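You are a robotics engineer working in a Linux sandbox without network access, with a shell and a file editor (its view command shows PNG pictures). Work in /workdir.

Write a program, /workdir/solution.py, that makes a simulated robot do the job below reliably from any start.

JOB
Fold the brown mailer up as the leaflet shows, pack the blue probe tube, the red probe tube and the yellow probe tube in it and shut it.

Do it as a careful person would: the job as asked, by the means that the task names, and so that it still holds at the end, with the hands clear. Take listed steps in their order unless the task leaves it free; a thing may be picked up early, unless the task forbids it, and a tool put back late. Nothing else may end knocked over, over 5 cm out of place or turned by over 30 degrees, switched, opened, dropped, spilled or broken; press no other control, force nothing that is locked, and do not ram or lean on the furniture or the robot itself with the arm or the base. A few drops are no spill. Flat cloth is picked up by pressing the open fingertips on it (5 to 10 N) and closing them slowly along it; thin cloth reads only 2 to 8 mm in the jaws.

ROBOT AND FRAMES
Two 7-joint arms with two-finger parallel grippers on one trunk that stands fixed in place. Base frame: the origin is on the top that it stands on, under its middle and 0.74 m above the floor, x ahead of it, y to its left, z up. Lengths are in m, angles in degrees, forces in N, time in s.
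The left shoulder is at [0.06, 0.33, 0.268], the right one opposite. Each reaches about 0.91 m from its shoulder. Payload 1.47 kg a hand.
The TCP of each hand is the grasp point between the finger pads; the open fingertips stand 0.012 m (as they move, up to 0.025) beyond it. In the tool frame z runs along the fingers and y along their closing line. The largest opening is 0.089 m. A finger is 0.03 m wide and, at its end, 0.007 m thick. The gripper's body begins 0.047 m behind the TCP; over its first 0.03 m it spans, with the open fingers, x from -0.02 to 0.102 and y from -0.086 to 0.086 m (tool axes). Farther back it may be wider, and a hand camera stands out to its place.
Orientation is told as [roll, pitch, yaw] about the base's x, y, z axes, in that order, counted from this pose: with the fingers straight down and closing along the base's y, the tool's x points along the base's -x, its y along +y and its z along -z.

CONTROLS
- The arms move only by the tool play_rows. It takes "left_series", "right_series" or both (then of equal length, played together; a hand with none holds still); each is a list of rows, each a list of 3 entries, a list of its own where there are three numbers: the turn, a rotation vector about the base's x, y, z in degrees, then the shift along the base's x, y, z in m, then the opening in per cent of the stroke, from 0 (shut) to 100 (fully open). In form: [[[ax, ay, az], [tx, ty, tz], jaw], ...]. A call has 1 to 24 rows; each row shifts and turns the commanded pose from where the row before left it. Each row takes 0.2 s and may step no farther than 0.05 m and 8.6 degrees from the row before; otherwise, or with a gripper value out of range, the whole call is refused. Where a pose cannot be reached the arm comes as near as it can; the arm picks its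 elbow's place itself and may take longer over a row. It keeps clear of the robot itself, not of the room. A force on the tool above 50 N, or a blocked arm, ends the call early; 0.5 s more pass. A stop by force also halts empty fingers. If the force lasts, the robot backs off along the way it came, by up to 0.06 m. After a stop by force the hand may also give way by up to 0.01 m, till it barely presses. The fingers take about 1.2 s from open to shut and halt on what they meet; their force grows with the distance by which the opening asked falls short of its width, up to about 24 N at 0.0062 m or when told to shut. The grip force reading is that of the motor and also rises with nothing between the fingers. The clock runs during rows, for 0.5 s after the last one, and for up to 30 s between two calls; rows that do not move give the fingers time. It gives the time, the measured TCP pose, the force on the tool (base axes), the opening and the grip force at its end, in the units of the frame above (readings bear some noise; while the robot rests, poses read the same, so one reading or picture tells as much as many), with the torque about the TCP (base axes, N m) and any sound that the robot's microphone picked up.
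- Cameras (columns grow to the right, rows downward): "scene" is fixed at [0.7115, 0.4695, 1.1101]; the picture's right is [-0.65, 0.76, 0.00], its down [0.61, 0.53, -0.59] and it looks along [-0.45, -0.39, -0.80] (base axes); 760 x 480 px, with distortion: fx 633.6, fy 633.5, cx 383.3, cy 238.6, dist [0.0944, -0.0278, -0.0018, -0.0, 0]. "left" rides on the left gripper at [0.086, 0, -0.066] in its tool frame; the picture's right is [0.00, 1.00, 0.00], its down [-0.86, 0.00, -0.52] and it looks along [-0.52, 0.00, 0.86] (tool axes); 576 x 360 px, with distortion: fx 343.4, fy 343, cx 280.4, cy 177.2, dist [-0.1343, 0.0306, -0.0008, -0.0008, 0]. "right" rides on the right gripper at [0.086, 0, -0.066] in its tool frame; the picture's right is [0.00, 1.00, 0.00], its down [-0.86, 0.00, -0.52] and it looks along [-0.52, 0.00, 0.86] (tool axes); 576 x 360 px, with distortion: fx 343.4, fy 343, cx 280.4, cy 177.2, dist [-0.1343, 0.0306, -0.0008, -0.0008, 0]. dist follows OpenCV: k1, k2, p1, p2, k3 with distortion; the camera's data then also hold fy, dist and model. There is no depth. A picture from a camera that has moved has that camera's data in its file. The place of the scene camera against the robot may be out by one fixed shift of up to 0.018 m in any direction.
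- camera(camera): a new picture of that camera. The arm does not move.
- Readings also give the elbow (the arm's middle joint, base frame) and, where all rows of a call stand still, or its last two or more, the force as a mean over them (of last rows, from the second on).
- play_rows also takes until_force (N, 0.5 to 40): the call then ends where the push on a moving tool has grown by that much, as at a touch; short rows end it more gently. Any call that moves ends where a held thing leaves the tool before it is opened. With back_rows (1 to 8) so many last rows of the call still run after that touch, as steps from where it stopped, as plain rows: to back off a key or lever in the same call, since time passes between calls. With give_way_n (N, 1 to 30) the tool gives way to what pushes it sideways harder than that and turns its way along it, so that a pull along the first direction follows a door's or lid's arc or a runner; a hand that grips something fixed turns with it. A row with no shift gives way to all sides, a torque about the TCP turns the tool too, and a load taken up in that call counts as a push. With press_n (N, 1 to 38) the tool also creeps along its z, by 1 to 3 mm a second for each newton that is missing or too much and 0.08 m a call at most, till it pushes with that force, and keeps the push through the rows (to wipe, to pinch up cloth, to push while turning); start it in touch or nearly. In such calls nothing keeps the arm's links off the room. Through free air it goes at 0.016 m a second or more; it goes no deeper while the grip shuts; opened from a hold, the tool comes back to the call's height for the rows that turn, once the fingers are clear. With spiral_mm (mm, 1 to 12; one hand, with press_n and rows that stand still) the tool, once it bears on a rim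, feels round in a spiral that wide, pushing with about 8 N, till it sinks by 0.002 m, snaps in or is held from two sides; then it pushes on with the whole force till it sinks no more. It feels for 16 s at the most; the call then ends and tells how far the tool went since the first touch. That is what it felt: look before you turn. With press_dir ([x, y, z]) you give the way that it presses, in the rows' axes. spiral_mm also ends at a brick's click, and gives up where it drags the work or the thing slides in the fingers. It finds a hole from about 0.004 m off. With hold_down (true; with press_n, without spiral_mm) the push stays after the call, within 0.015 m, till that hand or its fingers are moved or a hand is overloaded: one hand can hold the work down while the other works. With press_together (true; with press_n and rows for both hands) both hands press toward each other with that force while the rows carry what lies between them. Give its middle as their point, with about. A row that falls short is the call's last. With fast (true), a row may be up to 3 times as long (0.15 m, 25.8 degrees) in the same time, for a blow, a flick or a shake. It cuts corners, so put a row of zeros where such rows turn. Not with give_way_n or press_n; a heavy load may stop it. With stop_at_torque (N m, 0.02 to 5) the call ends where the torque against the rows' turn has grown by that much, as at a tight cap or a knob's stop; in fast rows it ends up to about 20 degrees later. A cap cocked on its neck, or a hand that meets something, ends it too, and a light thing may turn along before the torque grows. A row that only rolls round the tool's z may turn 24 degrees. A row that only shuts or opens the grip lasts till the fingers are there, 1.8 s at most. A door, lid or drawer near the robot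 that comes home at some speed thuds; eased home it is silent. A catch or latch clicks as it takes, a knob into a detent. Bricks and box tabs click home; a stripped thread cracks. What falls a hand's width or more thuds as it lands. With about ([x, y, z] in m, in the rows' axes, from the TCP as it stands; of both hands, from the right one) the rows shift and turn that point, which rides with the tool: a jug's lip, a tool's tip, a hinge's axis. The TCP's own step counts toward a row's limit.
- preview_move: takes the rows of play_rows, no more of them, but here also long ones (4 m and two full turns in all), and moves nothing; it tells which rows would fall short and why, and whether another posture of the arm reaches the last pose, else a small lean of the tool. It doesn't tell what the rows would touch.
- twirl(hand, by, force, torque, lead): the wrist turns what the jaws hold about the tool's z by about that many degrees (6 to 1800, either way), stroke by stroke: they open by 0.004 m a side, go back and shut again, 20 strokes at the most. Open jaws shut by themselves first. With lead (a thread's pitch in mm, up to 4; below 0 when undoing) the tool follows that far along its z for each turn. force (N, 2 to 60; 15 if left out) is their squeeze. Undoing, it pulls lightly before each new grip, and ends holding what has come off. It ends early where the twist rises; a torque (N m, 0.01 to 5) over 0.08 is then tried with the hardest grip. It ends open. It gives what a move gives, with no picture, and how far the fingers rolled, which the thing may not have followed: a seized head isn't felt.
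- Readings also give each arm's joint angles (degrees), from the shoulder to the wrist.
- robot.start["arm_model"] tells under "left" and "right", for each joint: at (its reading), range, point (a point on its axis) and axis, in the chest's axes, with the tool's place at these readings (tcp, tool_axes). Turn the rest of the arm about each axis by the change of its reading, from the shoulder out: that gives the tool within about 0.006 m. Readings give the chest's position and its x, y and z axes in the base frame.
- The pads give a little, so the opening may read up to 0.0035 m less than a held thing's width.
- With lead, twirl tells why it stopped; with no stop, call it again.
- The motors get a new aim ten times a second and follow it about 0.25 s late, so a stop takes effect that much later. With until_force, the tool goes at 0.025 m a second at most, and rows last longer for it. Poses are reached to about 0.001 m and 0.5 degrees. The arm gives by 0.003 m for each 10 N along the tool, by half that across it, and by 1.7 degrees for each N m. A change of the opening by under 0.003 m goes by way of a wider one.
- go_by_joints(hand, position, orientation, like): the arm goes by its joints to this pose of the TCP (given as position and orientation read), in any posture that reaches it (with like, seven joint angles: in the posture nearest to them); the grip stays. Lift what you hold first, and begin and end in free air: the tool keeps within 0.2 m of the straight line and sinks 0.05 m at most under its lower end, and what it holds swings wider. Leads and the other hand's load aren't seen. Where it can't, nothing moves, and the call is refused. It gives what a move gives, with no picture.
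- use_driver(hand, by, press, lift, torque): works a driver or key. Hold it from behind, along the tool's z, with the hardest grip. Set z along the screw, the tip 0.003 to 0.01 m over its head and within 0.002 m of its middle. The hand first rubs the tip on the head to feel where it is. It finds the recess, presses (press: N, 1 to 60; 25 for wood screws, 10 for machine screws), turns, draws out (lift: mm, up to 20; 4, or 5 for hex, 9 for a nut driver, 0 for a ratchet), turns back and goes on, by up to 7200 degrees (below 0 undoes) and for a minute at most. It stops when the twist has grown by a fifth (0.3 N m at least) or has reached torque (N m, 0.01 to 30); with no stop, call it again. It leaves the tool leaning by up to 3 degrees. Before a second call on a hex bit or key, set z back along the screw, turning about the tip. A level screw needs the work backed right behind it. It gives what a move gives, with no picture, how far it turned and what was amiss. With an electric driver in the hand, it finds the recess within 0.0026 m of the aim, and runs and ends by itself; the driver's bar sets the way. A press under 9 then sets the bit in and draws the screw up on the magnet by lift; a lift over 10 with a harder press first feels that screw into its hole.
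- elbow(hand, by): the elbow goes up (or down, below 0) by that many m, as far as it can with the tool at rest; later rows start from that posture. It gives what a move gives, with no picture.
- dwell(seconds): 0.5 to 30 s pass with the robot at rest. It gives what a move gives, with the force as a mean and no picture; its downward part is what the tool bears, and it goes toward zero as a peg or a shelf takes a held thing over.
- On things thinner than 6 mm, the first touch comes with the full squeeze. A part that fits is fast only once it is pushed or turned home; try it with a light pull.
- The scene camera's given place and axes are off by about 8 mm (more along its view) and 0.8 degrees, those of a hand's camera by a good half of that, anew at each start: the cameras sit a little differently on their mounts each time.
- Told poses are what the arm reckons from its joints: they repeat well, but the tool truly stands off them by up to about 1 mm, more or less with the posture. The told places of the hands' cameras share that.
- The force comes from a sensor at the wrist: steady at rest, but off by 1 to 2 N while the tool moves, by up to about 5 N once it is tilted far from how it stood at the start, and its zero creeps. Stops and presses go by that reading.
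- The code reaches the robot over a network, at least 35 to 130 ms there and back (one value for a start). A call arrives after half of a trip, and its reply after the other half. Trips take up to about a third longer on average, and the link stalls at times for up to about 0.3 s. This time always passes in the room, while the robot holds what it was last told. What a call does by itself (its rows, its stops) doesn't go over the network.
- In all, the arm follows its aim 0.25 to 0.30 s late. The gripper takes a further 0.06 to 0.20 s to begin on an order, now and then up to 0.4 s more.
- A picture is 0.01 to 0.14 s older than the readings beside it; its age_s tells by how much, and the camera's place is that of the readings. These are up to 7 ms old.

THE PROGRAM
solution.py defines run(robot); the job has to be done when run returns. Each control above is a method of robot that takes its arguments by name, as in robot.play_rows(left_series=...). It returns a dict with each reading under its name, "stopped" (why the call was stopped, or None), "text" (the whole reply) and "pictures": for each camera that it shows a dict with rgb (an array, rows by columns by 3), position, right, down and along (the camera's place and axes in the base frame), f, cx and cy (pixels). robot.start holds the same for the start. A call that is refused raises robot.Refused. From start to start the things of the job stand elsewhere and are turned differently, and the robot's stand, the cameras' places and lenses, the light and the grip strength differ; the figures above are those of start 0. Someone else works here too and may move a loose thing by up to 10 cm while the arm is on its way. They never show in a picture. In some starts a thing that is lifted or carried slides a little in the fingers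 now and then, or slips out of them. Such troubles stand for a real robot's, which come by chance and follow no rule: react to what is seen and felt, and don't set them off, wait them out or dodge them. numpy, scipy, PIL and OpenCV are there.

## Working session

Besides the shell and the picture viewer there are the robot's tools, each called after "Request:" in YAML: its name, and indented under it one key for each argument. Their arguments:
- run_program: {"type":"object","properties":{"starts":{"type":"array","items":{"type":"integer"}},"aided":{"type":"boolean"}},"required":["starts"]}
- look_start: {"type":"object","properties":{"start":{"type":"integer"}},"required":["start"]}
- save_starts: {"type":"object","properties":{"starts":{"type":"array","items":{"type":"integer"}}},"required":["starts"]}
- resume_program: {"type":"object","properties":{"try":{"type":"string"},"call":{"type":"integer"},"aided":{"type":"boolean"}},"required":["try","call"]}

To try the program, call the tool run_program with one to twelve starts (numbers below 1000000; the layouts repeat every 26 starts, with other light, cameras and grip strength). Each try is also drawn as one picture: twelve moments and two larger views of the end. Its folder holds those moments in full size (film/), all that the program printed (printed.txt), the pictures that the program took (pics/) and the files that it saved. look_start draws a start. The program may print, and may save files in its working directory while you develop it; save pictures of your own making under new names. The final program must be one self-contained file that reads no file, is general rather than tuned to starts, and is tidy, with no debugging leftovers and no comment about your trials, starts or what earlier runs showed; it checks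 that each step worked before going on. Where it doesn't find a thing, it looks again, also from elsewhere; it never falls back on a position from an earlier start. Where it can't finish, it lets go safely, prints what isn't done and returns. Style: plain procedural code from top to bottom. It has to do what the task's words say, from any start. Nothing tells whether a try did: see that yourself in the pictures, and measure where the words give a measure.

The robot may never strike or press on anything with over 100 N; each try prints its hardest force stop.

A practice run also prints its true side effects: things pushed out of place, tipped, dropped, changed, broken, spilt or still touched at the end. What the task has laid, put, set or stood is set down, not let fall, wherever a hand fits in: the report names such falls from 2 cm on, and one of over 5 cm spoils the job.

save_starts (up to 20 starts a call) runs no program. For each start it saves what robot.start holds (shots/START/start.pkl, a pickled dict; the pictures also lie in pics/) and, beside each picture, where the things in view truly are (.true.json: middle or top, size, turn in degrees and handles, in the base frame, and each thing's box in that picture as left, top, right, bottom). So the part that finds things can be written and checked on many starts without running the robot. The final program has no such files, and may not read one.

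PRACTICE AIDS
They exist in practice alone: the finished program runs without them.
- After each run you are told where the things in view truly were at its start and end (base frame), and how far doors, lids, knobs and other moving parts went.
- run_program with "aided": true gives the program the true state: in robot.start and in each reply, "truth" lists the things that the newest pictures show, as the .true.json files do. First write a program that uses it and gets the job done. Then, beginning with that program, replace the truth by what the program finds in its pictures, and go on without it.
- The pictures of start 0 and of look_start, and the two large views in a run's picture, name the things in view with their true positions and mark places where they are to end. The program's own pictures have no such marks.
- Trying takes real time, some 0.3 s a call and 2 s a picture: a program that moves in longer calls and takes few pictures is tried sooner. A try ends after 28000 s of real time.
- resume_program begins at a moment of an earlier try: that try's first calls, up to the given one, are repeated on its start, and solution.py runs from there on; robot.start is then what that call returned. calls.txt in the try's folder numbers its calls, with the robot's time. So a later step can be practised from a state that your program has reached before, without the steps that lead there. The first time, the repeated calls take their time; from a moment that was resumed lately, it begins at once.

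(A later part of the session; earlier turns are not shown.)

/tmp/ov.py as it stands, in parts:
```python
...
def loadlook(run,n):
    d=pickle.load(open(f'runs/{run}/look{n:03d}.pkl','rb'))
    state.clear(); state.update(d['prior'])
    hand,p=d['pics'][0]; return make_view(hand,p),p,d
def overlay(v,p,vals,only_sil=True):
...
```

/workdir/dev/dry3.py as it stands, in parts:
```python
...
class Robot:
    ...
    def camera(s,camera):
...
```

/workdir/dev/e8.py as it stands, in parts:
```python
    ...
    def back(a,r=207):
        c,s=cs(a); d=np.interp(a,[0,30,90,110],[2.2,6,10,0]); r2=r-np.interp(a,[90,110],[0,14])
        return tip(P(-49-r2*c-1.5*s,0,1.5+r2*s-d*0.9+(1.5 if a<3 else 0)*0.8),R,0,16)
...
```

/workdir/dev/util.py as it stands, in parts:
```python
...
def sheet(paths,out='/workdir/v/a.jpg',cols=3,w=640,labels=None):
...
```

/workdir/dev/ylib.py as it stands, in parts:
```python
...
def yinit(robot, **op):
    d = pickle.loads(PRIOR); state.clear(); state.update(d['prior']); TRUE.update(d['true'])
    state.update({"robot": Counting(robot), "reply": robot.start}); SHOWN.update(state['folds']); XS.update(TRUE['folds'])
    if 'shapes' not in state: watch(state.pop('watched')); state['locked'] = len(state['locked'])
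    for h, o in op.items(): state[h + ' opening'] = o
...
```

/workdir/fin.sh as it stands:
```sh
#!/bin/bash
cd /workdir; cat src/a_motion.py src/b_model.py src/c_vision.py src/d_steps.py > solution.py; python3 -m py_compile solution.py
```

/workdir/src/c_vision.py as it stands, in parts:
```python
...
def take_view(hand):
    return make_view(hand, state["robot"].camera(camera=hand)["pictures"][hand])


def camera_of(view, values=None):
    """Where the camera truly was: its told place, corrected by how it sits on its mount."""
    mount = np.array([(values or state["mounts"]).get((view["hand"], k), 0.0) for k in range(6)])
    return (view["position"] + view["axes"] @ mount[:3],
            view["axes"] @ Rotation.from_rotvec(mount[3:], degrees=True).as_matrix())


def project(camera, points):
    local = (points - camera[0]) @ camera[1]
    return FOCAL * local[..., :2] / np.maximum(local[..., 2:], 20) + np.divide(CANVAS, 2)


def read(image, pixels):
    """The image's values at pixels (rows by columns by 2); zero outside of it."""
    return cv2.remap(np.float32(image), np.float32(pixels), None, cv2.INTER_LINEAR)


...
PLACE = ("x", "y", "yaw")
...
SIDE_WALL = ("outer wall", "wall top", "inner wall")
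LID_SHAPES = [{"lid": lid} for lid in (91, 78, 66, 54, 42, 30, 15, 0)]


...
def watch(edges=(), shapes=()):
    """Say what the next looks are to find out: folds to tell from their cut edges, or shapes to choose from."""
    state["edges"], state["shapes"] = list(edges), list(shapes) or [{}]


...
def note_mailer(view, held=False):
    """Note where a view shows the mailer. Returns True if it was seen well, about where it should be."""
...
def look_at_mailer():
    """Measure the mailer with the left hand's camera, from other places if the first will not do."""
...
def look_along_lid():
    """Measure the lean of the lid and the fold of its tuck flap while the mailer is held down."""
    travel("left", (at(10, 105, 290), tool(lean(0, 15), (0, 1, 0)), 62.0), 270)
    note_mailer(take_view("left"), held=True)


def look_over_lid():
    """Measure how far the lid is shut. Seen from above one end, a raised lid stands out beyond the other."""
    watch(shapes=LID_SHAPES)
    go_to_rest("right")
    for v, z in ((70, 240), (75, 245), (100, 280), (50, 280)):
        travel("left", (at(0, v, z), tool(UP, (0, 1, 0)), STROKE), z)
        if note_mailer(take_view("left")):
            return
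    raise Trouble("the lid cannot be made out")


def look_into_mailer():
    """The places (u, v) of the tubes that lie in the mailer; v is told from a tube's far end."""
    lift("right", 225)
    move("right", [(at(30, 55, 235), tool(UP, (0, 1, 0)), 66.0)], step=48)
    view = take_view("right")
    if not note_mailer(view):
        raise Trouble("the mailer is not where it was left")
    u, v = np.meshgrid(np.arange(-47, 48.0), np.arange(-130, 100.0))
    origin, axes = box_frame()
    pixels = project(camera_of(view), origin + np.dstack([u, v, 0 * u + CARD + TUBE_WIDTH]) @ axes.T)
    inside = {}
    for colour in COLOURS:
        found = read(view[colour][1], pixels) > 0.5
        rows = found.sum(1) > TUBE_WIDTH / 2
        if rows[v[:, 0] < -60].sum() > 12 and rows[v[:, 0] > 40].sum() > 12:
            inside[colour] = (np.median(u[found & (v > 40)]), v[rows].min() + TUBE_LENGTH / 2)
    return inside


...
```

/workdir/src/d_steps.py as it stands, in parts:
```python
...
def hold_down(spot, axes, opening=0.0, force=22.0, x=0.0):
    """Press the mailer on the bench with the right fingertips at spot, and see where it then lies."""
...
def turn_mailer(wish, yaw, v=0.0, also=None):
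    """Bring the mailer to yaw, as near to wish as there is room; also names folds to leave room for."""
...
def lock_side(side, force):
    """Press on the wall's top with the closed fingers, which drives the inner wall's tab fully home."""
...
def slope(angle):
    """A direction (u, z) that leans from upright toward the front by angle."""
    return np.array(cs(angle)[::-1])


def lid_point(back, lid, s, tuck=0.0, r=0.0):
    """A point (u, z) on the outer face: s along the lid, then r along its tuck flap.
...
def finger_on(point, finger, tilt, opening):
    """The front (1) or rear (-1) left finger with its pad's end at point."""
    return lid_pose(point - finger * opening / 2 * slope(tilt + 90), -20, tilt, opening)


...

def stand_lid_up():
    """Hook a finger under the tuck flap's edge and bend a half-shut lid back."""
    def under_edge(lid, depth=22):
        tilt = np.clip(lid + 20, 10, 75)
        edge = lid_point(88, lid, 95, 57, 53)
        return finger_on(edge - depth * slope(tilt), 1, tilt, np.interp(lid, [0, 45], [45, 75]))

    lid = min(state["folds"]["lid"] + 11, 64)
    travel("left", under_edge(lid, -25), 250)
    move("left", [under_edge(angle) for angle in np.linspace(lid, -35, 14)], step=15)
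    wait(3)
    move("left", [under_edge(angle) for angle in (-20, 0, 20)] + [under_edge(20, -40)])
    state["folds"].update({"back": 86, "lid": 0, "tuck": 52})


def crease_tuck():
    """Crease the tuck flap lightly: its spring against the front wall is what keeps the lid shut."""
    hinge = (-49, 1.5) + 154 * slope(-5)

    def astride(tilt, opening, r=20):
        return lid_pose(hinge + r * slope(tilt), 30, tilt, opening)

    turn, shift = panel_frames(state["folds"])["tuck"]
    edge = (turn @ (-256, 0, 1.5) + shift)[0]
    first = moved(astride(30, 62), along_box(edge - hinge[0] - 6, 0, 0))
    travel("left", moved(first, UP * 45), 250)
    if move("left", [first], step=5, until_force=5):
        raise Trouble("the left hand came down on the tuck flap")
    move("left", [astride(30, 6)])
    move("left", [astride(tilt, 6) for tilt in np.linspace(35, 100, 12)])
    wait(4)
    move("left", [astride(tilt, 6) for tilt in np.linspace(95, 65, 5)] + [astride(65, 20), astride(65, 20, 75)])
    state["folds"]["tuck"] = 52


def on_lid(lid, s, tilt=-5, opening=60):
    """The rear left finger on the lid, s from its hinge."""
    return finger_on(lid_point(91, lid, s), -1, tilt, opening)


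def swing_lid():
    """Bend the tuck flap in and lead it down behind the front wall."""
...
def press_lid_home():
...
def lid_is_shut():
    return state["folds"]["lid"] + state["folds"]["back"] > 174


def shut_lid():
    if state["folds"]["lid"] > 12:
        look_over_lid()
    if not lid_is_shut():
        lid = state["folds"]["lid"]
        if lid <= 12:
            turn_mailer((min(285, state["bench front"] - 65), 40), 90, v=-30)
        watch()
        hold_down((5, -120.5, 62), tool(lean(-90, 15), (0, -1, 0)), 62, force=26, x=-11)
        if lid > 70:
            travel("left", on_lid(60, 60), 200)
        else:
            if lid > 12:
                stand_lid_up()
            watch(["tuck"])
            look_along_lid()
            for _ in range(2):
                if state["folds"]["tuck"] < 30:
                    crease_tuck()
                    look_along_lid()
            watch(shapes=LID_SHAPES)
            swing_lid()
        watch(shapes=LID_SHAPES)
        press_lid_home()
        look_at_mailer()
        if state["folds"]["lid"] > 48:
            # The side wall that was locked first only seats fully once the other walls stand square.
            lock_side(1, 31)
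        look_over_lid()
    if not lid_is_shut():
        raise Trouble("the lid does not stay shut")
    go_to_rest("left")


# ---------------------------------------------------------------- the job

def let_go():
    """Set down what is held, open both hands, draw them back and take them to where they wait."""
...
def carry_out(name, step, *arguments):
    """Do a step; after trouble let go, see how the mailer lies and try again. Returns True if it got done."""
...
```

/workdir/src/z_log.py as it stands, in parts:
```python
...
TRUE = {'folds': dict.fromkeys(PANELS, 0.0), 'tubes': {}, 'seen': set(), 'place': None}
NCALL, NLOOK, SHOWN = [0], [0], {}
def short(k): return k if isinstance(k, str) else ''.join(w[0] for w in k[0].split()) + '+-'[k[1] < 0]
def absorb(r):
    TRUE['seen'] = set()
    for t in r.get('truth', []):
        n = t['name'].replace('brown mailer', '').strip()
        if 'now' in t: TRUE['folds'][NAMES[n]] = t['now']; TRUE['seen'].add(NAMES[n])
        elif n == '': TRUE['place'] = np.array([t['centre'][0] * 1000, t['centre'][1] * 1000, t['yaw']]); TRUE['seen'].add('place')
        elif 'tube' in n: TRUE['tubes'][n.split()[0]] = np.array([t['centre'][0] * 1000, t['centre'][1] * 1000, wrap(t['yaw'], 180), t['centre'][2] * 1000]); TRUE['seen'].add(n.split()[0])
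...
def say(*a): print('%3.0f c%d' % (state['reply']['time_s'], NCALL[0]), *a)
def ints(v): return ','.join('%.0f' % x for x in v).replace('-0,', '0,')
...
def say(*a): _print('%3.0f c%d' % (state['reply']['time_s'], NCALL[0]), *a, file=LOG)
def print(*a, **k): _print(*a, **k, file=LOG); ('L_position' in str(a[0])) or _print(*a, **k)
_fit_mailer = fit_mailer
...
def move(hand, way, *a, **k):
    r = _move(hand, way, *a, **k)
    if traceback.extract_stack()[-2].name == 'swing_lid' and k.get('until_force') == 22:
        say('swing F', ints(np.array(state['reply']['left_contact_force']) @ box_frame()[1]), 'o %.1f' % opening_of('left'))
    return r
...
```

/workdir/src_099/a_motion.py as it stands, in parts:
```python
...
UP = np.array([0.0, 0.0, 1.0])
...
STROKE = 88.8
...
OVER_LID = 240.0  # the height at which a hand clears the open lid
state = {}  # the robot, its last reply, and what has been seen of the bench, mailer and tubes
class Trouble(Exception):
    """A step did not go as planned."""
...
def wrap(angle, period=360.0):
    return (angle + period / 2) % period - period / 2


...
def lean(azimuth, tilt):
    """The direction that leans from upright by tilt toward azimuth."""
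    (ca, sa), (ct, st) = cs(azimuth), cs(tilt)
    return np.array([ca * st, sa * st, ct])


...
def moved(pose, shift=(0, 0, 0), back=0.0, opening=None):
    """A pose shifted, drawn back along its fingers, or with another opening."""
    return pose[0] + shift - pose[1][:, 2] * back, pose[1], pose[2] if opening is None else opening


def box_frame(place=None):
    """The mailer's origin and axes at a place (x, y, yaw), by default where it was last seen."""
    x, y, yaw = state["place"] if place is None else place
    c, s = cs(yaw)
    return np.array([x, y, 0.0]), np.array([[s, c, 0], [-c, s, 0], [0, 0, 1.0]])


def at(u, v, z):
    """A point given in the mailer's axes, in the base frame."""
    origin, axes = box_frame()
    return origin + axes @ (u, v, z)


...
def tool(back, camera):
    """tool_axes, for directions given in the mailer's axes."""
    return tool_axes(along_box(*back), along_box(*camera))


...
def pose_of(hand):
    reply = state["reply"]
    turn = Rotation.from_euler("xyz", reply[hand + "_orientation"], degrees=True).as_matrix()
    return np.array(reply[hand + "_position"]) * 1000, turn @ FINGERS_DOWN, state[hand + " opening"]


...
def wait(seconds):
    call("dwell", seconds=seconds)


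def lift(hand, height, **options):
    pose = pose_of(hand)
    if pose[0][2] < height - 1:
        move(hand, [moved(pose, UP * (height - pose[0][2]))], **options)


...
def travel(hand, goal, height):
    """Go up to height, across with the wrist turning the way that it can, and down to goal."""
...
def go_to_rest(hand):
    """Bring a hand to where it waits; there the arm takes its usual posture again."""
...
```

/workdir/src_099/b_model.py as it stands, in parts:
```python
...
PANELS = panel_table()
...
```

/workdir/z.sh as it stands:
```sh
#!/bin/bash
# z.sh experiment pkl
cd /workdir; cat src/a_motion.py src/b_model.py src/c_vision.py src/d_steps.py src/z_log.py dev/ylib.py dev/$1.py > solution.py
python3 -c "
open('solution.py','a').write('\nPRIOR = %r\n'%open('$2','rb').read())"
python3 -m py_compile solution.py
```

View /workdir/v/a.jpg

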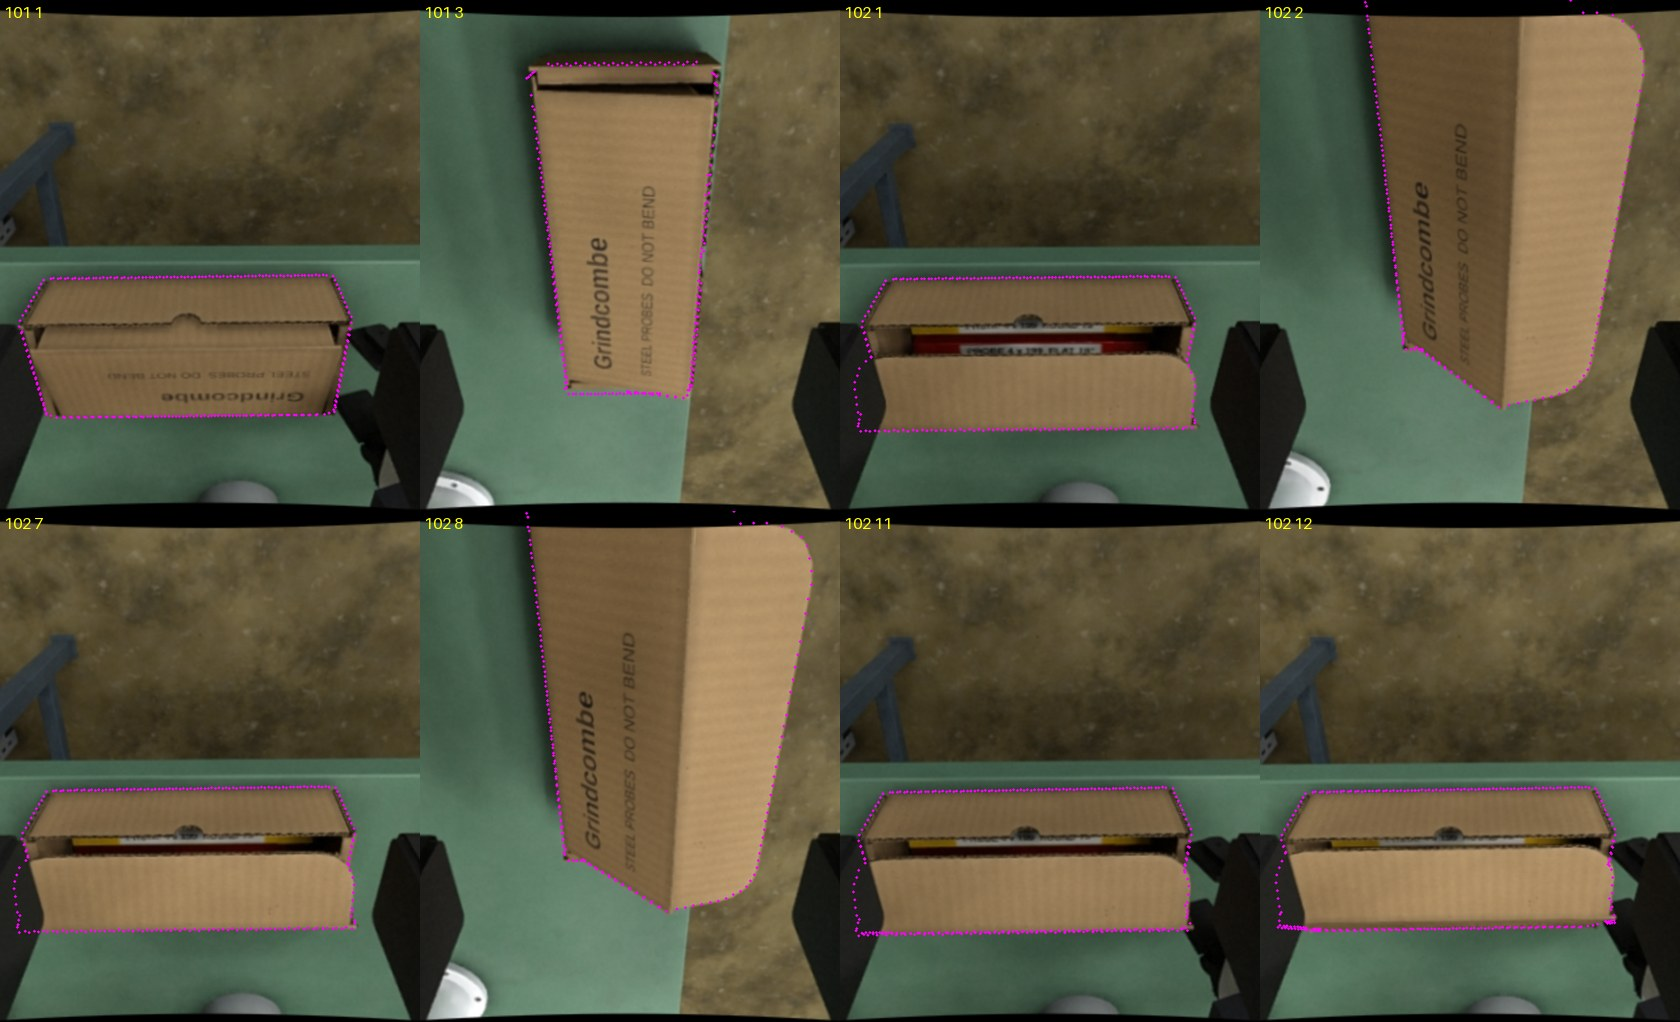

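```bash
cd /workdir && python3 - <<'E'
import re
p='src/c_vision.py'; s=open(p).read()
s=s.replace('''LID_SHAPES = [{"lid": lid} for lid in (91, 78, 66, 54, 42, 30, 15, 0)]
''','''# The lid shut, ajar with its tuck flap behind the front wall, and open with the flap sprung out.
LID_SHAPES = [{"lid": 91, "tuck": 90}, {"lid": 77, "tuck": 101}, *({"lid": lid, "tuck": 56} for lid in (54, 42, 30, 15, 0))]
''')
a=s.index('def look_over_lid'); b=s.index('def look_into_mailer')
s=s[:a]+'''def look_over_lid():
    """Measure how far the lid is shut: seen from above one end, a raised lid stands out beyond the other.

    A lid that is down or nearly so leaves room for a second look from lower down, which shows more.
    """
    watch(shapes=LID_SHAPES)
    go_to_rest("right")
    for height in (OVER_LID, 165):
        for v, z in ((25, height), (30, height + 5), (5, height + 30), (50, height + 50)):
            travel("left", (at(0, v, z), tool(UP, (0, 1, 0)), STROKE), z)
            if note_mailer(take_view("left")):
                break
        else:
            raise Trouble("the lid cannot be made out")
        if state["folds"]["lid"] < 70:
            return


'''+s[b:]
open(p,'w').write(s)
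p='src/d_steps.py'; s=open(p).read()
a=s.index('def stand_lid_up'); b=s.index('def crease_tuck')
s=s[:a]+'''def stand_lid_up():
    """Hook a finger under the tuck flap and bend a half-shut lid back."""
    def under_flap(lid, r=HOOK):
        return finger_on(lid_point(88, lid, 92, 56, r) + 5 * slope(lid + 146), 1, np.clip(lid + 40, 10, 75), 40)

    lid = state["folds"]["lid"]
    travel("left", under_flap(lid, 85), 250)
    move("left", [under_flap(angle) for angle in np.linspace(lid, -40, 14)], step=15)
    wait(4)
    move("left", [under_flap(angle) for angle in (-20, 0, 15)] + [under_flap(15, 85)])
    state["folds"]["back"] = 86
    watch(shapes=LID_SHAPES)
    look_along_lid()
    if state["folds"]["lid"] > 20:
        raise Trouble("the lid does not stay up")


HOOK = 14


'''+s[b:]
a=s.index('def shut_lid'); b=s.index('# ---------------------------------------------------------------- the job')
s=s[:a]+'''def shut_lid():
    if state["folds"]["lid"] > 12:
        look_over_lid()
    else:
        turn_mailer((min(285, state["bench front"] - 65), 40), 90, v=-30)
    watch()
    hold_down((5, -120.5, 62), tool(lean(-90, 15), (0, -1, 0)), 62, force=26, x=-11)
    if state["folds"]["lid"] > 70:
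        travel("left", on_lid(60, 60), 200)
    else:
        if state["folds"]["lid"] > 20:
            stand_lid_up()
        watch(["tuck"])
        look_along_lid()
        for _ in range(2):
            if state["folds"]["tuck"] < 30:
                crease_tuck()
                look_along_lid()
        watch(shapes=LID_SHAPES)
        swing_lid()
    watch(shapes=LID_SHAPES)
    press_lid_home()
    look_at_mailer()
    look_along_lid()
    if state["folds"]["lid"] < 70:
        raise Trouble("the tuck flap has not gone in")
    # The side wall that was locked first only seats fully once the other walls stand square.
    lock_side(1, 31)
    look_over_lid()
    if not lid_is_shut():
        raise Trouble("the lid does not stay shut")
    go_to_rest("left")


'''+s[b:]
open(p,'w').write(s)
E
sed -n '/^def on_lid/,/^def shut_lid/p' src/d_steps.py; cat dev/ylib.py; cut -c1-200 runs/102_start212/log.txt | head -30
```

```text
def on_lid(lid, s, tilt=-5, opening=60):
    """The rear left finger on the lid, s from its hinge."""
    return finger_on(lid_point(91, lid, s), -1, tilt, opening)


def swing_lid():
    """Bend the tuck flap in and lead it down behind the front wall."""
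    def on_flap(lid, tuck, tilt=14, opening=65, r=32):
        return finger_on(lid_point(86, lid, 95, tuck, r), 1, tilt, opening)

    first = on_flap(2, min(40, state["folds"]["tuck"] - 12))
    travel("left", moved(first, UP * 30), 250)
    move("left", [first])
    bend = [on_flap(5, 62), on_flap(9, 80), on_flap(15, 105), on_flap(15, 116, 5, 55, 29)]
    move("left", bend, step=10)
    # One call at one opening: a small change of it would go by way of a wider one and let the flap spring out.
    grips = [(20, 118)] * 3 + [(34, 118), (48, 121, 68), (60, 124, 66), (68, 124, 64, 24)]
    for way in ([corner_grip(*grip) for grip in grips], [corner_grip(73, 121, 58, 21, 34.5)]):
        if move("left", way, step=6, until_force=22):
            raise Trouble("the tuck flap caught on the front wall")
    move("left", [on_lid(74, 58, 20, 38), on_lid(75, 58, 5, 45), on_lid(77, 60)], step=10)


def press_lid_home():
    move("left", [on_lid(84, 68), on_lid(91, 68)], step=4, until_force=20)
    press("left", 14, rows=8)
    wait(5)
    move("left", [moved(pose_of("left"), UP * 12)], step=3)
    lift("left", 200)
    state["folds"].update({"tuck": 90, "back": 90})


def lid_is_shut():
    return state["folds"]["lid"] + state["folds"]["back"] > 174


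def shut_lid():

LAST = 99; RESUME = None
def yinit(robot, **op):
    d = pickle.loads(PRIOR); state.clear(); state.update(d['prior']); TRUE.update(d['true'])
    state.update({"robot": Counting(robot), "reply": robot.start}); SHOWN.update(state['folds']); XS.update(TRUE['folds'])
    if 'shapes' not in state: watch(state.pop('watched')); state['locked'] = len(state['locked'])
    for h, o in op.items(): state[h + ' opening'] = o
XS = {}
def xs(tag='', cams=('left',), hand='left'):
    for c in cams: absorb(state['robot'].camera(camera=c))
    r = state['reply']; d = []
    for k, v in TRUE['folds'].items():
        if abs(v - XS.get(k, 0)) > 0.6: XS[k] = v; d.append(f'{short(k)}={v:.1f}')
    o, M = box_frame(); e = TRUE['place'] - state['place']; e[2] = wrap(e[2])
    say(tag, *d, 'F', ints(np.array(r[hand + '_contact_force']) @ M), 'o %.1f' % opening_of(hand), 'tcp', *np.round((pose_of(hand)[0] - o) @ M, 1), '|', ints(np.r_[(np.r_[e[:2], 0] @ M)[:2], e[2]]))
def trace(cams=('left',)):
    global call
    inner = call
    def call(control, **a):
        r = inner(control, **a)
        if TRACE: xs(traceback.extract_stack()[-3].name[:9], cams)
        return r
TRACE = []
def tab(side=1):
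    f = TRUE['folds']; a = f['outer wall', side]; b = a + f['wall top', side]; c = b + f['inner wall', side]
    p = np.array([119, 1.5]) + 59 * np.array(cs(a)) + 7 * np.array(cs(b)) + 61 * np.array(cs(c))
    return 'tab %.2f %.2f [%.1f %.1f %.1f]' % (*p, a, b - a, c - b)
_xs = xs
SIDE = [1]
def xs(tag='', cams=('left',), hand='left'):
    for c in cams: absorb(state['robot'].camera(camera=c))
    _xs(tag + ' ' + tab(SIDE[0]), (), hand)
def roll_only(side, sprung=False):
    way = way_over_sprung_wall() if sprung else way_over_flat_wall()
    way += [(86, 48, 4, 40), (90, 36, 2, 33), (95, 27, 0, 26), (100, 23, 0, 21), (104, 23, 0, 16), (108, 25, 0, 12)]
    way = [roll_pose(side, *step) for step in way]
    travel("left", moved(way[0], UP * 50), 0)
    move("left", way[:4])
    move("left", way[4:], step=10)
    move("left", [moved(roll_pose(side, 110.5, 27, 0, 10), opening=0)])
def gf(): return 'g%.1f' % state['reply']['left_gripper_force']
def xt(tag=''):
    for c in ('scene', 'left'): absorb(state['robot'].camera(camera=c))
    o, M = box_frame()
    say(tag, tab(SIDE[0]), gf(), 'F', ints(np.array(state['reply']['left_contact_force']) @ M), 'o %.1f' % opening_of('left'), 'tcp', *np.round((pose_of('left')[0] - o) @ M, 1)[1:])
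def trace2():
    global call
    inner = call
    def call(control, **a):
        r = inner(control, **a)
        names = [f.name for f in traceback.extract_stack()]
        if TRACE and control == 'play_rows' and any(n in TRACE for n in names): xt([n for n in names if n in TRACE][0])
        return r
745 c6 pushed f90 b91? l77 t56 tip 83,42 F 1,1,1 o 88.8/88.0 g1.1 | 1,1,-0
747 c10 released f90 b91 l44 t56 tip 72,116 F 1,0,-2 o 88.0/88.0 g0.0 | 1,1,-0
749 c11 left the tool lift
764 c24 flap outside L4 f90 b91 l44 t56 tip 72,116 F 0,0,-1 o 88.0/88.8 g0.0 | 1,1,-0
776 c30 L5 287,49,90 sh0.55 back=89/91 lid=33/44
793 c36 L6 287,48,90 sh0.13 lid=0/45 tuck=52/57
793 c39 stood f90 b91 l45 t57 tip 72,116 F 1,0,-1 o 62.0/62.0 g0.1 | 0,0,1
804 c43 swing F 1,2,0 o 24.0
805 c44 swing F 1,0,1 o 35.2
812 c48 left the tool lift
827 c61 ajar L10 f90 b91 l48 t52 tip 77,111 F -1,0,-1 o 88.8/88.8 g0.1 | 0,1,1
840 c67 L11 289,50,91 lid=91/48 tuck=90/52
864 c75 L12 291,51,91 lid=91/52 tuck=90/45
873 c79 left the tool press
```

```bash
cd /workdir && python3 - <<'E'
p='src/d_steps.py'; s=open(p).read()
a=s.index('def stand_lid_up'); b=s.index('def crease_tuck')
s=s[:a]+'''def stand_lid_up():
    """Hook a finger under the tuck flap, near its fold, and bend a half-shut lid back."""
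    def under_flap(lid, r=18, gap=5):
        point = lid_point(88, lid, 95, 56, r) + gap * slope(lid + 146)
        return finger_on(point, 1, np.clip(lid + 40, 10, 75), 45)

    lid = state["folds"]["lid"]
    travel("left", under_flap(lid, 85, 18), 250)
    move("left", [under_flap(lid, 45, 16)] + [under_flap(angle) for angle in np.linspace(lid, -40, 14)], step=15)
    wait(4)
    move("left", [under_flap(angle) for angle in (-20, 0, 15)] + [under_flap(15, 85, 10)])
    state["folds"]["back"] = 86
    watch(shapes=LID_SHAPES)
    look_along_lid()
    if state["folds"]["lid"] > 20:
        raise Trouble("the lid does not stay up")


'''+s[b:]
open(p,'w').write(s)
E
cat > dev/z22.py <<'E'
def xl(tag='', cams=('scene', 'left', 'right')):
    for c in cams: absorb(state['robot'].camera(camera=c))
    f = TRUE['folds']; o, M = box_frame(); e = TRUE['place'] - state['place']; e[2] = wrap(e[2])
    say(tag, *[f"{short(k)[0]}{f[k]:.0f}" + '?' * (k not in TRUE['seen']) for k in ('front', 'back', 'lid', 'tuck')],
        'F', ints(np.array(state['reply']['left_contact_force']) @ M), '|', ints(np.r_[(np.r_[e[:2], 0] @ M)[:2], e[2]]))
_wait = wait
def wait(s):
    _wait(s); xl('wait ' + traceback.extract_stack()[-2].name)
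_fm2 = fit_mailer
def fit_mailer(view, held=False):
    v, sh = _fm2(view, held)
    if len(state['shapes']) > 1:
        keep = state['shapes']; out = []
        for s_ in keep[:5]:
            state['shapes'] = [s_]; val, share = _fit_mailer(view, held); out.append('%.0f %.2f' % (val['lid'], share))
        state['shapes'] = keep
        say('L%d' % NLOOK[0], traceback.extract_stack()[-3].name, 'z%.0f' % pose_of('left')[0][2], 'read %.0f+%.0f true %.0f+%.0f' % (v['lid'], v['back'], TRUE['folds']['lid'], TRUE['folds']['back']), '|'.join(out))
    return v, sh
def run(robot):
    yinit(robot); watch()
    travel("left", moved(on_lid(-22, 80, 10, 70), UP * 70), 260)
    move("left", [on_lid(-22, 80, 10, 70)] + [on_lid(a, 75, np.interp(a, [0, 40, 80], [20, 35, 20]), 88) for a in np.linspace(-5, 80, 10)], step=12)
    wait(3); lift("left", 220); xl('released')
    state["folds"].update({"lid": 91, "tuck": 90, "back": 90}); watch(shapes=LID_SHAPES)
    look_at_mailer(); look_along_lid(); let_go()
    say(carry_out("shutting", shut_lid)); xl('end')
E
./z.sh z22 dev/s212.pkl
```

```text
(no output)
```

Request:
resume_program:
  try: "099_start212"
  call: 344
  aided: true

```text
start 212: the program ran to its end; ended at 1349 s after 260 calls; force stops 0; side effects: none; picture: runs/103_start212/film.png
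truly, at the start (base frame, m): brown mailer middle [0.184, 0.163, 0.002], turned 89.0 degrees; blue probe tube middle [0.136, -0.116, 0.009], turned 162.0 degrees; brown mailer inside top [0.18, 0.163, 0.003], turned 89.0 degrees; red probe tube middle [0.109, -0.197, 0.009], turned 180.0 degrees; yellow probe tube middle [0.152, -0.24, 0.009], turned -177.0 degrees; brown mailer front wall middle [0.263, 0.161, 0.002], turned to 0.0 degrees (shut 90.0, open 0.0); brown mailer right front ear middle [0.265, 0.298, 0.002], turned to -0.0 degrees (shut 90.0, open 0.0); brown mailer left front ear middle [0.258, 0.024, 0.002], turned to -0.0 degrees (shut 90.0, open 0.0); brown mailer right outer wall middle [0.188, 0.312, 0.002], turned to -0.0 degrees (shut 90.0, open 0.0); brown mailer left outer wall middle [0.181, 0.014, 0.002], turned to -0.0 degrees (shut 90.0, open 0.0); brown mailer right wall top middle [0.189, 0.345, 0.002], turned to -0.0 degrees (shut 90.0, open 0.0); brown mailer back wall middle [0.106, 0.165, 0.002], turned to -0.0 degrees (shut 90.0, open 0.0); brown mailer left wall top middle [0.18, -0.019, 0.002], turned to -0.0 degrees (shut 90.0, open 0.0); brown mailer left inner wall middle [0.179, -0.051, 0.002], turned to 0.0 degrees (shut 90.0, open 0.0); brown mailer right inner wall middle [0.19, 0.377, 0.002], turned to 0.0 degrees (shut 90.0, open 0.0); brown mailer right back ear middle [0.111, 0.302, 0.002], turned to 0.0 degrees (shut 90.0, open 0.0)
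truly, at the end (base frame, m): brown mailer left wall top middle [0.305, -0.058, 0.061], turned to 86.7 degrees (shut 90.0, open 0.0); brown mailer left front ear middle [0.333, -0.058, 0.03], turned to 89.4 degrees (shut 90.0, open 0.0); brown mailer left outer wall middle [0.305, -0.062, 0.031], turned to 89.5 degrees (shut 90.0, open 0.0); brown mailer left lid wing middle [0.303, -0.05, 0.037], turned to 90.3 degrees (shut 90.0, open 0.0); brown mailer left inner wall middle [0.305, -0.054, 0.032], turned to 92.6 degrees (shut 90.0, open 0.0); brown mailer right wall top middle [0.302, 0.174, 0.06], turned to 94.4 degrees (shut 90.0, open 0.0); brown mailer right front ear middle [0.331, 0.174, 0.03], turned to 89.4 degrees (shut 90.0, open 0.0); brown mailer lid middle [0.303, 0.058, 0.058], turned to 91.5 degrees (shut 90.0, open 0.0); brown mailer front wall middle [0.353, 0.059, 0.031], turned to 88.4 degrees (shut 90.0, open 0.0); brown mailer tuck flap middle [0.35, 0.059, 0.03], turned to 88.1 degrees (shut 90.0, open 0.0); brown mailer right lid wing middle [0.301, 0.166, 0.037], turned to 88.9 degrees (shut 90.0, open 0.0); brown mailer right outer wall middle [0.302, 0.177, 0.031], turned to 89.5 degrees (shut 90.0, open 0.0); brown mailer right inner wall middle [0.302, 0.17, 0.031], turned to 84.9 degrees (shut 90.0, open 0.0); brown mailer back wall middle [0.255, 0.057, 0.031], turned to 91.3 degrees (shut 90.0, open 0.0)
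truly, parts that move: brown mailer front wall turns from 90 (shut) to 0 (open) degrees: 0 at the start, 0 to 89.6 on the way, 88.4 at the end; brown mailer right front ear turns from 90 (shut) to 0 (open) degrees: -0 at the start, -0 to 89.4 on the way, 89.4 at the end; brown mailer left front ear turns from 90 (shut) to 0 (open) degrees: -0 at the start, -0 to 90.2 on the way, 89.4 at the end; brown mailer right outer wall turns from 90 (shut) to 0 (open) degrees: -0 at the start, -0 to 90.4 on the way, 89.5 at the end; brown mailer left outer wall turns from 90 (shut) to 0 (open) degrees: -0 at the start, -0 to 90.5 on the way, 89.5 at the end; brown mailer right wall top turns from 90 (shut) to 0 (open) degrees: -0 at the start, -0 to 94.4 on the way, 94.4 at the end; brown mailer back wall turns from 90 (shut) to 0 (open) degrees: -0 at the start, -0 to 91.3 on the way, 91.3 at the end; brown mailer left wall top turns from 90 (shut) to 0 (open) degrees: -0 at the start, -0 to 86.9 on the way, 86.7 at the end
While shutting: the lid does not stay shut.
While shutting: the lid does not stay shut.
While shutting: the lid does not stay shut.
While shutting: the lid does not stay shut.
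While shutting: the lid does not stay shut.
```

```bash
cd /workdir && cut -c1-170 runs/103_start212/log.txt | grep -v "L_position" | head -60
```

```text
745 c6 wait run f90 b91? l77 t56 F 1,1,1 | 1,1,-0
747 c10 released f90 b91 l44 t56 F 1,0,-2 | 1,1,-0
751 c12 L1 287,48,90 lid=49/44
751 c12 L1 look_at_mailer z239 read 49+88 true 44+91 94 0.74|58 0.87|49 0.96|44 0.96|31 0.54
762 c14 L2 287,48,90 sh0.72 back=90/91
762 c14 L2 look_along_lid z289 read 46+90 true 44+91 87 0.55|76 0.54|46 0.72|46 0.72|24 0.57
778 c21 L3 289,49,90 ERR 2,1,-1
778 c21 L3 look_over_lid z240 read 47+89 true 44+91 89 0.52|76 0.41|47 0.96|45 0.96|38 0.69
812 c34 wait stand_lid_up f90 b83 l-24 t41 F 2,1,-2 | -1,0,0
818 c37 L5 288,49,91 sh0.62 back=84/83 lid=1/2 tuck=50/48
818 c37 L5 look_along_lid z290 read 1+84 true 2+83 90 0.35|83 0.31|54 0.04|39 0.21|32 0.19
820 c39 L6 288,50,91 sh0.66
831 c43 swing F 6,1,2 o 26.4
832 c44 swing F 5,1,2 o 36.4
844 c51 wait press_lid_home f89 b91 l92 t88 F -3,0,6 | 1,0,0
851 c55 L7 291,51,91 back=90/91 lid=91/92 tuck=90/88
851 c55 L7 look_at_mailer z240 read 91+90 true 92+91 91 0.97|77 0.97|56 0.96|42 0.58|30 0.58
862 c57 L8 290,51,91 sh0.67
862 c57 L8 look_along_lid z290 read 90+90 true 92+91 90 0.67|82 0.69|55 0.46|42 0.46|25 0.53
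876 c63 left the tool lift
884 c67 L9 292,51,91 ERR 2,0,-0 wt+=84/93 iw+=96/86
884 c67 L9 look_over_lid z240 read 89+90 true 92+91 89 0.97|79 0.95|54 0.53|42 0.51|30 0.51
892 c69 L10 293,51,91 lid=84/92
892 c69 L10 look_over_lid z165 read 84+89 true 92+91 84 0.94|81 0.92|54 0.54|42 0.58|30 0.63
While shutting: the lid does not stay shut.
892 c69 in shut_lid
910 c79 L11 291,51,91 lid=91/92
910 c79 L11 look_at_mailer z240 read 91+90 true 92+91 91 0.98|77 0.98|62 0.92|42 0.58|30 0.60
921 c81 L12 294,51,91 ERR 4,0,-0 lid=83/92
921 c81 L12 look_over_lid z240 read 83+88 true 92+91 83 0.92|79 0.94|54 0.54|42 0.52|30 0.51
930 c83 L13 295,51,91 ERR 5,0,-0
930 c83 L13 look_over_lid z165 read 85+87 true 92+91 85 0.91|81 0.89|54 0.54|42 0.58|30 0.64
964 c96 wait press_lid_home f89 b91 l92 t88 F -4,1,8 | 0,0,0
970 c100 L15 294,53,91 lid=91/92
970 c100 L15 look_at_mailer z240 read 91+90 true 92+91 91 0.98|77 0.98|57 0.95|42 0.59|30 0.58
982 c102 L16 294,53,91 lid=83/92
982 c102 L16 look_along_lid z290 read 83+90 true 92+91 83 0.76|81 0.75|54 0.46|42 0.46|24 0.62
994 c108 left the tool lift
1003 c112 L17 295,53,91 lid=89/92 iw+=96/85
1003 c112 L17 look_over_lid z240 read 89+90 true 92+91 89 0.97|79 0.93|54 0.54|42 0.52|30 0.51
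1010 c114 L18 297,53,91 ERR 3,0,-0 lid=83/92
1010 c114 L18 look_over_lid z165 read 83+89 true 92+91 83 0.93|81 0.91|54 0.54|41 0.58|30 0.60
While shutting: the lid does not stay shut.
1010 c114 in shut_lid
1029 c124 L19 295,53,91 lid=91/92
1029 c124 L19 look_at_mailer z240 read 91+90 true 92+91 91 0.97|74 0.98|56 0.84|42 0.58|29 0.58
1038 c126 L20 296,53,91 ERR 2,0,-0
1038 c126 L20 look_over_lid z240 read 89+89 true 92+91 89 0.97|80 0.93|54 0.53|42 0.52|30 0.51
1047 c128 L21 298,53,91 ERR 4,0,-0 lid=84/92
1047 c128 L21 look_over_lid z165 read 84+88 true 92+91 84 0.92|81 0.90|53 0.53|41 0.59|30 0.62
1079 c141 wait press_lid_home f89 b91 l92 t88 F -4,1,7 | 0,0,-0
1086 c145 L23 297,55,91 lid=91/92
1086 c145 L23 look_at_mailer z240 read 91+90 true 92+91 91 0.96|77 0.96|60 0.93|42 0.56|30 0.56
1097 c147 L24 297,55,91 lid=83/92
1097 c147 L24 look_along_lid z290 read 83+90 true 92+91 83 0.82|82 0.79|54 0.46|42 0.46|25 0.68
1110 c153 left the tool lift
1118 c157 L25 299,55,91 lid=89/92
1118 c157 L25 look_over_lid z240 read 89+90 true 92+91 89 0.97|80 0.95|54 0.54|42 0.52|30 0.51
1124 c159 L26 300,55,91 ERR 3,0,0 lid=83/92
1124 c159 L26 look_over_lid z165 read 83+89 true 92+91 83 0.93|81 0.91|53 0.53|41 0.58|30 0.61
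```

```bash
cd /workdir && ./fin.sh && cat > /tmp/e2.py <<'E'
import sys; sys.path.insert(0,'/tmp')
from ov import *
ims=[];lab=[]
for run,n,m in (('101_start212',3,1),('103_start212',9,11),('103_start212',10,11),('103_start212',13,11),('103_start212',18,19)):
    v,p,d=loadlook(run,m); watch(); state['folds'].update({'lid':91,'tuck':90}); vals,sh=fit_mailer(v); pl=np.array([vals[k] for k in PLACE]); F={k:vals[k] for k in PANELS}
    v,p,d=loadlook(run,n); t=d['true']['folds']; out=[];best=(0,None)
    state['edges']=[]; state['place']=pl; state['folds']=F
    for sh in LID_SHAPES[:2]:
        state['shapes']=[sh]; vals,s=fit_mailer(v,True); out.append('%.0f/%.0f b%.0f %.2f'%(vals['lid'],vals['tuck'],vals['back'],s))
        if sh['lid']==91: best=(s,vals)
    print(run,n,'true %.0f/%.0f'%(t['lid'],t['tuck']),'|'.join(out), (pl-d['true']['place']).round(1))
    ims.append(overlay(v,p,best[1])); lab.append(f'{run[:3]} {n}')
    if n==10:
        _,card,ground=v['mailer']; cls=cv2.resize(np.dstack([card*255,ground*255,0*card]).astype(np.uint8),None,fx=2,fy=2)[:,320:960].copy()
sheet(ims[:3]+[cls],cols=4,w=420,labels=lab[:3]+['cls'])
E
python3 /tmp/e2.py
```

```text
101_start212 3 true 77/100 89/90 b90 0.74|78/101 b90 0.80 [ 0.3  0.4 -0.5]
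103_start212 9 true 92/88 81/90 b90 0.96|79/101 b91 0.95 [ 1.5 -0.1 -0.2]
103_start212 10 true 92/88 82/90 b91 0.94|81/101 b91 0.89 [ 1.5 -0.1 -0.2]
103_start212 13 true 92/88 82/90 b91 0.93|80/101 b91 0.88 [ 1.5 -0.1 -0.2]
103_start212 18 true 92/88 82/90 b91 0.93|81/101 b91 0.91 [1.2 0.2 0. ]
```

View /workdir/v/a.jpg

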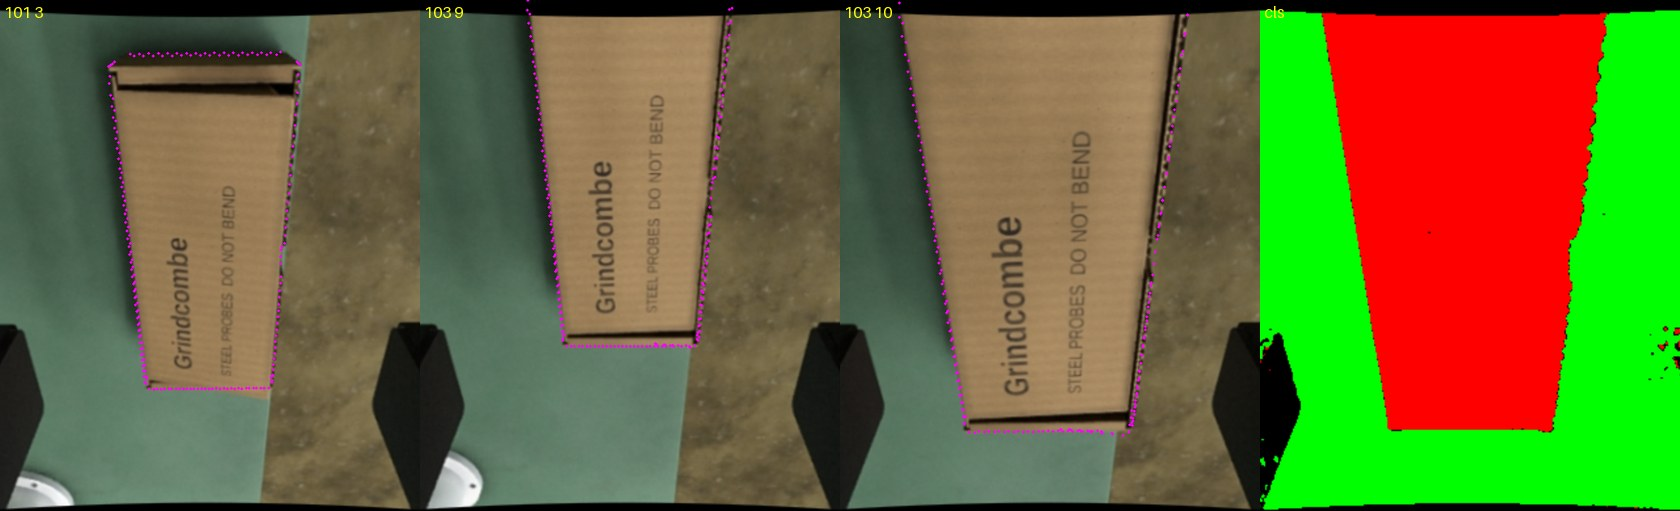

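```bash
cd /workdir && python3 - <<'E'
p='src/c_vision.py'; s=open(p).read()
a=s.index('# The lid shut, ajar'); b=s.index('\n',s.index('LID_SHAPES = '))
s=s[:a]+'''# The lid down, or more or less open with its tuck flap sprung out.
LID_SHAPES = [{"lid": 91, "tuck": 90}] + [{"lid": lid, "tuck": 56} for lid in (54, 42, 30, 15, 0)]'''+s[b:]
a=s.index('def look_over_lid'); b=s.index('def look_into_mailer')
s=s[:a]+'''def look_over_lid():
    """Tell from above one end whether the lid is "open", "ajar" or "shut"."""
    watch(shapes=LID_SHAPES)
    for v, z in ((40, 215), (45, 220), (20, 250), (60, 260)):
        travel("left", (at(0, v, z), tool(UP, (0, 1, 0)), STROKE), z)
        go_to_rest("right")
        view = take_view("left")
        if not note_mailer(view):
            continue
        if state["folds"]["lid"] < 70:
            return "open"
        # The front corner of a lid that is not quite home stands out beyond the far side wall.
        beyond = project(camera_of(view), np.array([[at(u, -126.5, 62) for u in range(30, 44)]]))
        return "ajar" if read(view["mailer"][1], beyond).mean() > 0.5 else "shut"
    raise Trouble("the lid cannot be made out")


'''+s[b:]
open(p,'w').write(s)
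p='src/d_steps.py'; s=open(p).read()
a=s.index('def lid_is_shut'); b=s.index('# ---------------------------------------------------------------- the job')
s=s[:a]+'''def tuck_flap_in():
    """Hold the mailer by a side wall, crease the tuck flap and swing the lid down."""
    if state["folds"]["lid"] < 20:
        turn_mailer((min(285, state["bench front"] - 65), 40), 90, v=-30)
    watch()
    hold_down((5, -120.5, 62), tool(lean(-90, 15), (0, -1, 0)), 62, force=26, x=-11)
    if state["folds"]["lid"] > 20:
        stand_lid_up()
    watch(["tuck"])
    look_along_lid()
    for _ in range(2):
        if state["folds"]["tuck"] < 30:
            crease_tuck()
            look_along_lid()
    watch(shapes=LID_SHAPES)
    swing_lid()


def shut_lid():
    if state["folds"]["lid"] < 20 or look_over_lid() == "open":
        tuck_flap_in()
    else:
        travel("left", on_lid(60, 60), 200)
    press_lid_home()
    if look_over_lid() == "open":
        raise Trouble("the tuck flap has not gone in")
    # The side wall that was locked first only seats fully once the other walls stand square.
    lock_side(1, 31)
    if look_over_lid() != "shut":
        raise Trouble("the lid does not stay shut")
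    go_to_rest("left")


'''+s[b:]
s=s.replace('''    state["folds"].update({"tuck": 90, "back": 90})
''','''    state["folds"].update({"back": 90, **LID_SHAPES[0]})
''')
open(p,'w').write(s)
E
cat > dev/z23.py <<'E'
def xl(tag='', cams=('scene', 'left', 'right')):
    for c in cams: absorb(state['robot'].camera(camera=c))
    f = TRUE['folds']; o, M = box_frame(); e = TRUE['place'] - state['place']; e[2] = wrap(e[2])
    say(tag, *[f"{short(k)[0]}{f[k]:.0f}" + '?' * (k not in TRUE['seen']) for k in ('front', 'back', 'lid', 'tuck')],
        'F', ints(np.array(state['reply']['left_contact_force']) @ M), '|', ints(np.r_[(np.r_[e[:2], 0] @ M)[:2], e[2]]))
_lol = look_over_lid
def look_over_lid():
    r = _lol(); xl('over lid: %s %.0f;' % (r, state['folds']['lid']), ()); return r
def run(robot):
    yinit(robot); watch(shapes=LID_SHAPES)
    swing_lid(); xl('swung')
    move("left", [moved(pose_of("left"), UP * 30)], step=3); lift("left", 200); state["folds"].update({"back": 90, **LID_SHAPES[0]})
    let_go()
    say(carry_out("shutting", shut_lid)); xl('end')
E
./z.sh z23 dev/s212.pkl
```

```text
(no output)
```

Request:
resume_program:
  try: "099_start212"
  call: 344
  aided: true

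```text
start 212: the program ran to its end; ended at 812 s after 38 calls; force stops 0; side effects: none; picture: runs/104_start212/film.png
truly, at the start (base frame, m): brown mailer middle [0.184, 0.163, 0.002], turned 89.0 degrees; blue probe tube middle [0.136, -0.116, 0.009], turned 162.0 degrees; brown mailer inside top [0.18, 0.163, 0.003], turned 89.0 degrees; red probe tube middle [0.109, -0.197, 0.009], turned 180.0 degrees; yellow probe tube middle [0.152, -0.24, 0.009], turned -177.0 degrees; brown mailer front wall middle [0.263, 0.161, 0.002], turned to 0.0 degrees (shut 90.0, open 0.0); brown mailer right front ear middle [0.265, 0.298, 0.002], turned to -0.0 degrees (shut 90.0, open 0.0); brown mailer left front ear middle [0.258, 0.024, 0.002], turned to -0.0 degrees (shut 90.0, open 0.0); brown mailer right outer wall middle [0.188, 0.312, 0.002], turned to -0.0 degrees (shut 90.0, open 0.0); brown mailer left outer wall middle [0.181, 0.014, 0.002], turned to -0.0 degrees (shut 90.0, open 0.0); brown mailer right wall top middle [0.189, 0.345, 0.002], turned to -0.0 degrees (shut 90.0, open 0.0); brown mailer back wall middle [0.106, 0.165, 0.002], turned to -0.0 degrees (shut 90.0, open 0.0); brown mailer left wall top middle [0.18, -0.019, 0.002], turned to -0.0 degrees (shut 90.0, open 0.0); brown mailer left inner wall middle [0.179, -0.051, 0.002], turned to 0.0 degrees (shut 90.0, open 0.0); brown mailer right inner wall middle [0.19, 0.377, 0.002], turned to 0.0 degrees (shut 90.0, open 0.0); brown mailer right back ear middle [0.111, 0.302, 0.002], turned to 0.0 degrees (shut 90.0, open 0.0)
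truly, at the end (base frame, m): brown mailer left wall top middle [0.301, -0.069, 0.061], turned to 86.2 degrees (shut 90.0, open 0.0); brown mailer left front ear middle [0.329, -0.068, 0.03], turned to 89.4 degrees (shut 90.0, open 0.0); brown mailer left outer wall middle [0.301, -0.072, 0.031], turned to 89.5 degrees (shut 90.0, open 0.0); brown mailer left lid wing middle [0.3, -0.061, 0.037], turned to 90.5 degrees (shut 90.0, open 0.0); brown mailer left inner wall middle [0.301, -0.065, 0.032], turned to 93.1 degrees (shut 90.0, open 0.0); brown mailer right wall top middle [0.297, 0.163, 0.06], turned to 93.4 degrees (shut 90.0, open 0.0); brown mailer lid middle [0.299, 0.047, 0.058], turned to 91.5 degrees (shut 90.0, open 0.0); brown mailer front wall middle [0.349, 0.048, 0.031], turned to 89.0 degrees (shut 90.0, open 0.0); brown mailer tuck flap middle [0.346, 0.048, 0.03], turned to 88.1 degrees (shut 90.0, open 0.0); brown mailer right front ear middle [0.325, 0.164, 0.03], turned to 89.4 degrees (shut 90.0, open 0.0); brown mailer right lid wing middle [0.296, 0.156, 0.037], turned to 89.0 degrees (shut 90.0, open 0.0); brown mailer right outer wall middle [0.297, 0.167, 0.031], turned to 89.5 degrees (shut 90.0, open 0.0); brown mailer right inner wall middle [0.297, 0.16, 0.031], turned to 85.9 degrees (shut 90.0, open 0.0); brown mailer back wall middle [0.251, 0.046, 0.031], turned to 91.3 degrees (shut 90.0, open 0.0)
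truly, parts that move: brown mailer front wall turns from 90 (shut) to 0 (open) degrees: 0 at the start, 0 to 89.6 on the way, 89 at the end; brown mailer right front ear turns from 90 (shut) to 0 (open) degrees: -0 at the start, -0 to 89.4 on the way, 89.4 at the end; brown mailer left front ear turns from 90 (shut) to 0 (open) degrees: -0 at the start, -0 to 90 on the way, 89.4 at the end; brown mailer right outer wall turns from 90 (shut) to 0 (open) degrees: -0 at the start, -0 to 90.4 on the way, 89.5 at the end; brown mailer left outer wall turns from 90 (shut) to 0 (open) degrees: -0 at the start, -0 to 90.4 on the way, 89.5 at the end; brown mailer right wall top turns from 90 (shut) to 0 (open) degrees: -0 at the start, -0 to 94.4 on the way, 93.4 at the end; brown mailer back wall turns from 90 (shut) to 0 (open) degrees: -0 at the start, -0 to 91.3 on the way, 91.3 at the end; brown mailer left wall top turns from 90 (shut) to 0 (open) degrees: -0 at the start, -0 to 86.4 on the way, 86.2 at the end
```

```bash
cd /workdir && cut -c1-170 runs/104_start212/log.txt | grep -v "L_position" | head -40
```

```text
745 c4 swing F 8,-1,5 o 26.4
746 c5 swing F 6,0,5 o 37.2
748 c9 swung f89 b90 l77 t100 F -2,1,2 | 0,1,-0
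768 c18 L1 288,48,91 lid=80/77 tuck=89/100
768 c18 over lid: ajar 80; f89 b90 l77 t100 F 0,0,-1 | -2,0,0
788 c26 L2 300,48,91 moved 12,-1,1 ERR 3,1,0 lid=83/92
788 c26 over lid: shut 83; f89 b91 l92 t88 F 0,0,-1 | -3,-1,-0
805 c33 L3 303,47,91 ERR 4,0,-0 wt+=84/93 iw+=96/86
805 c33 over lid: shut 84; f89 b91 l92 t88 F 0,1,-0 | -4,0,0
812 c35 True
812 c38 end f89 b91 l92 t88 F 0,1,-1 | -4,0,0
```

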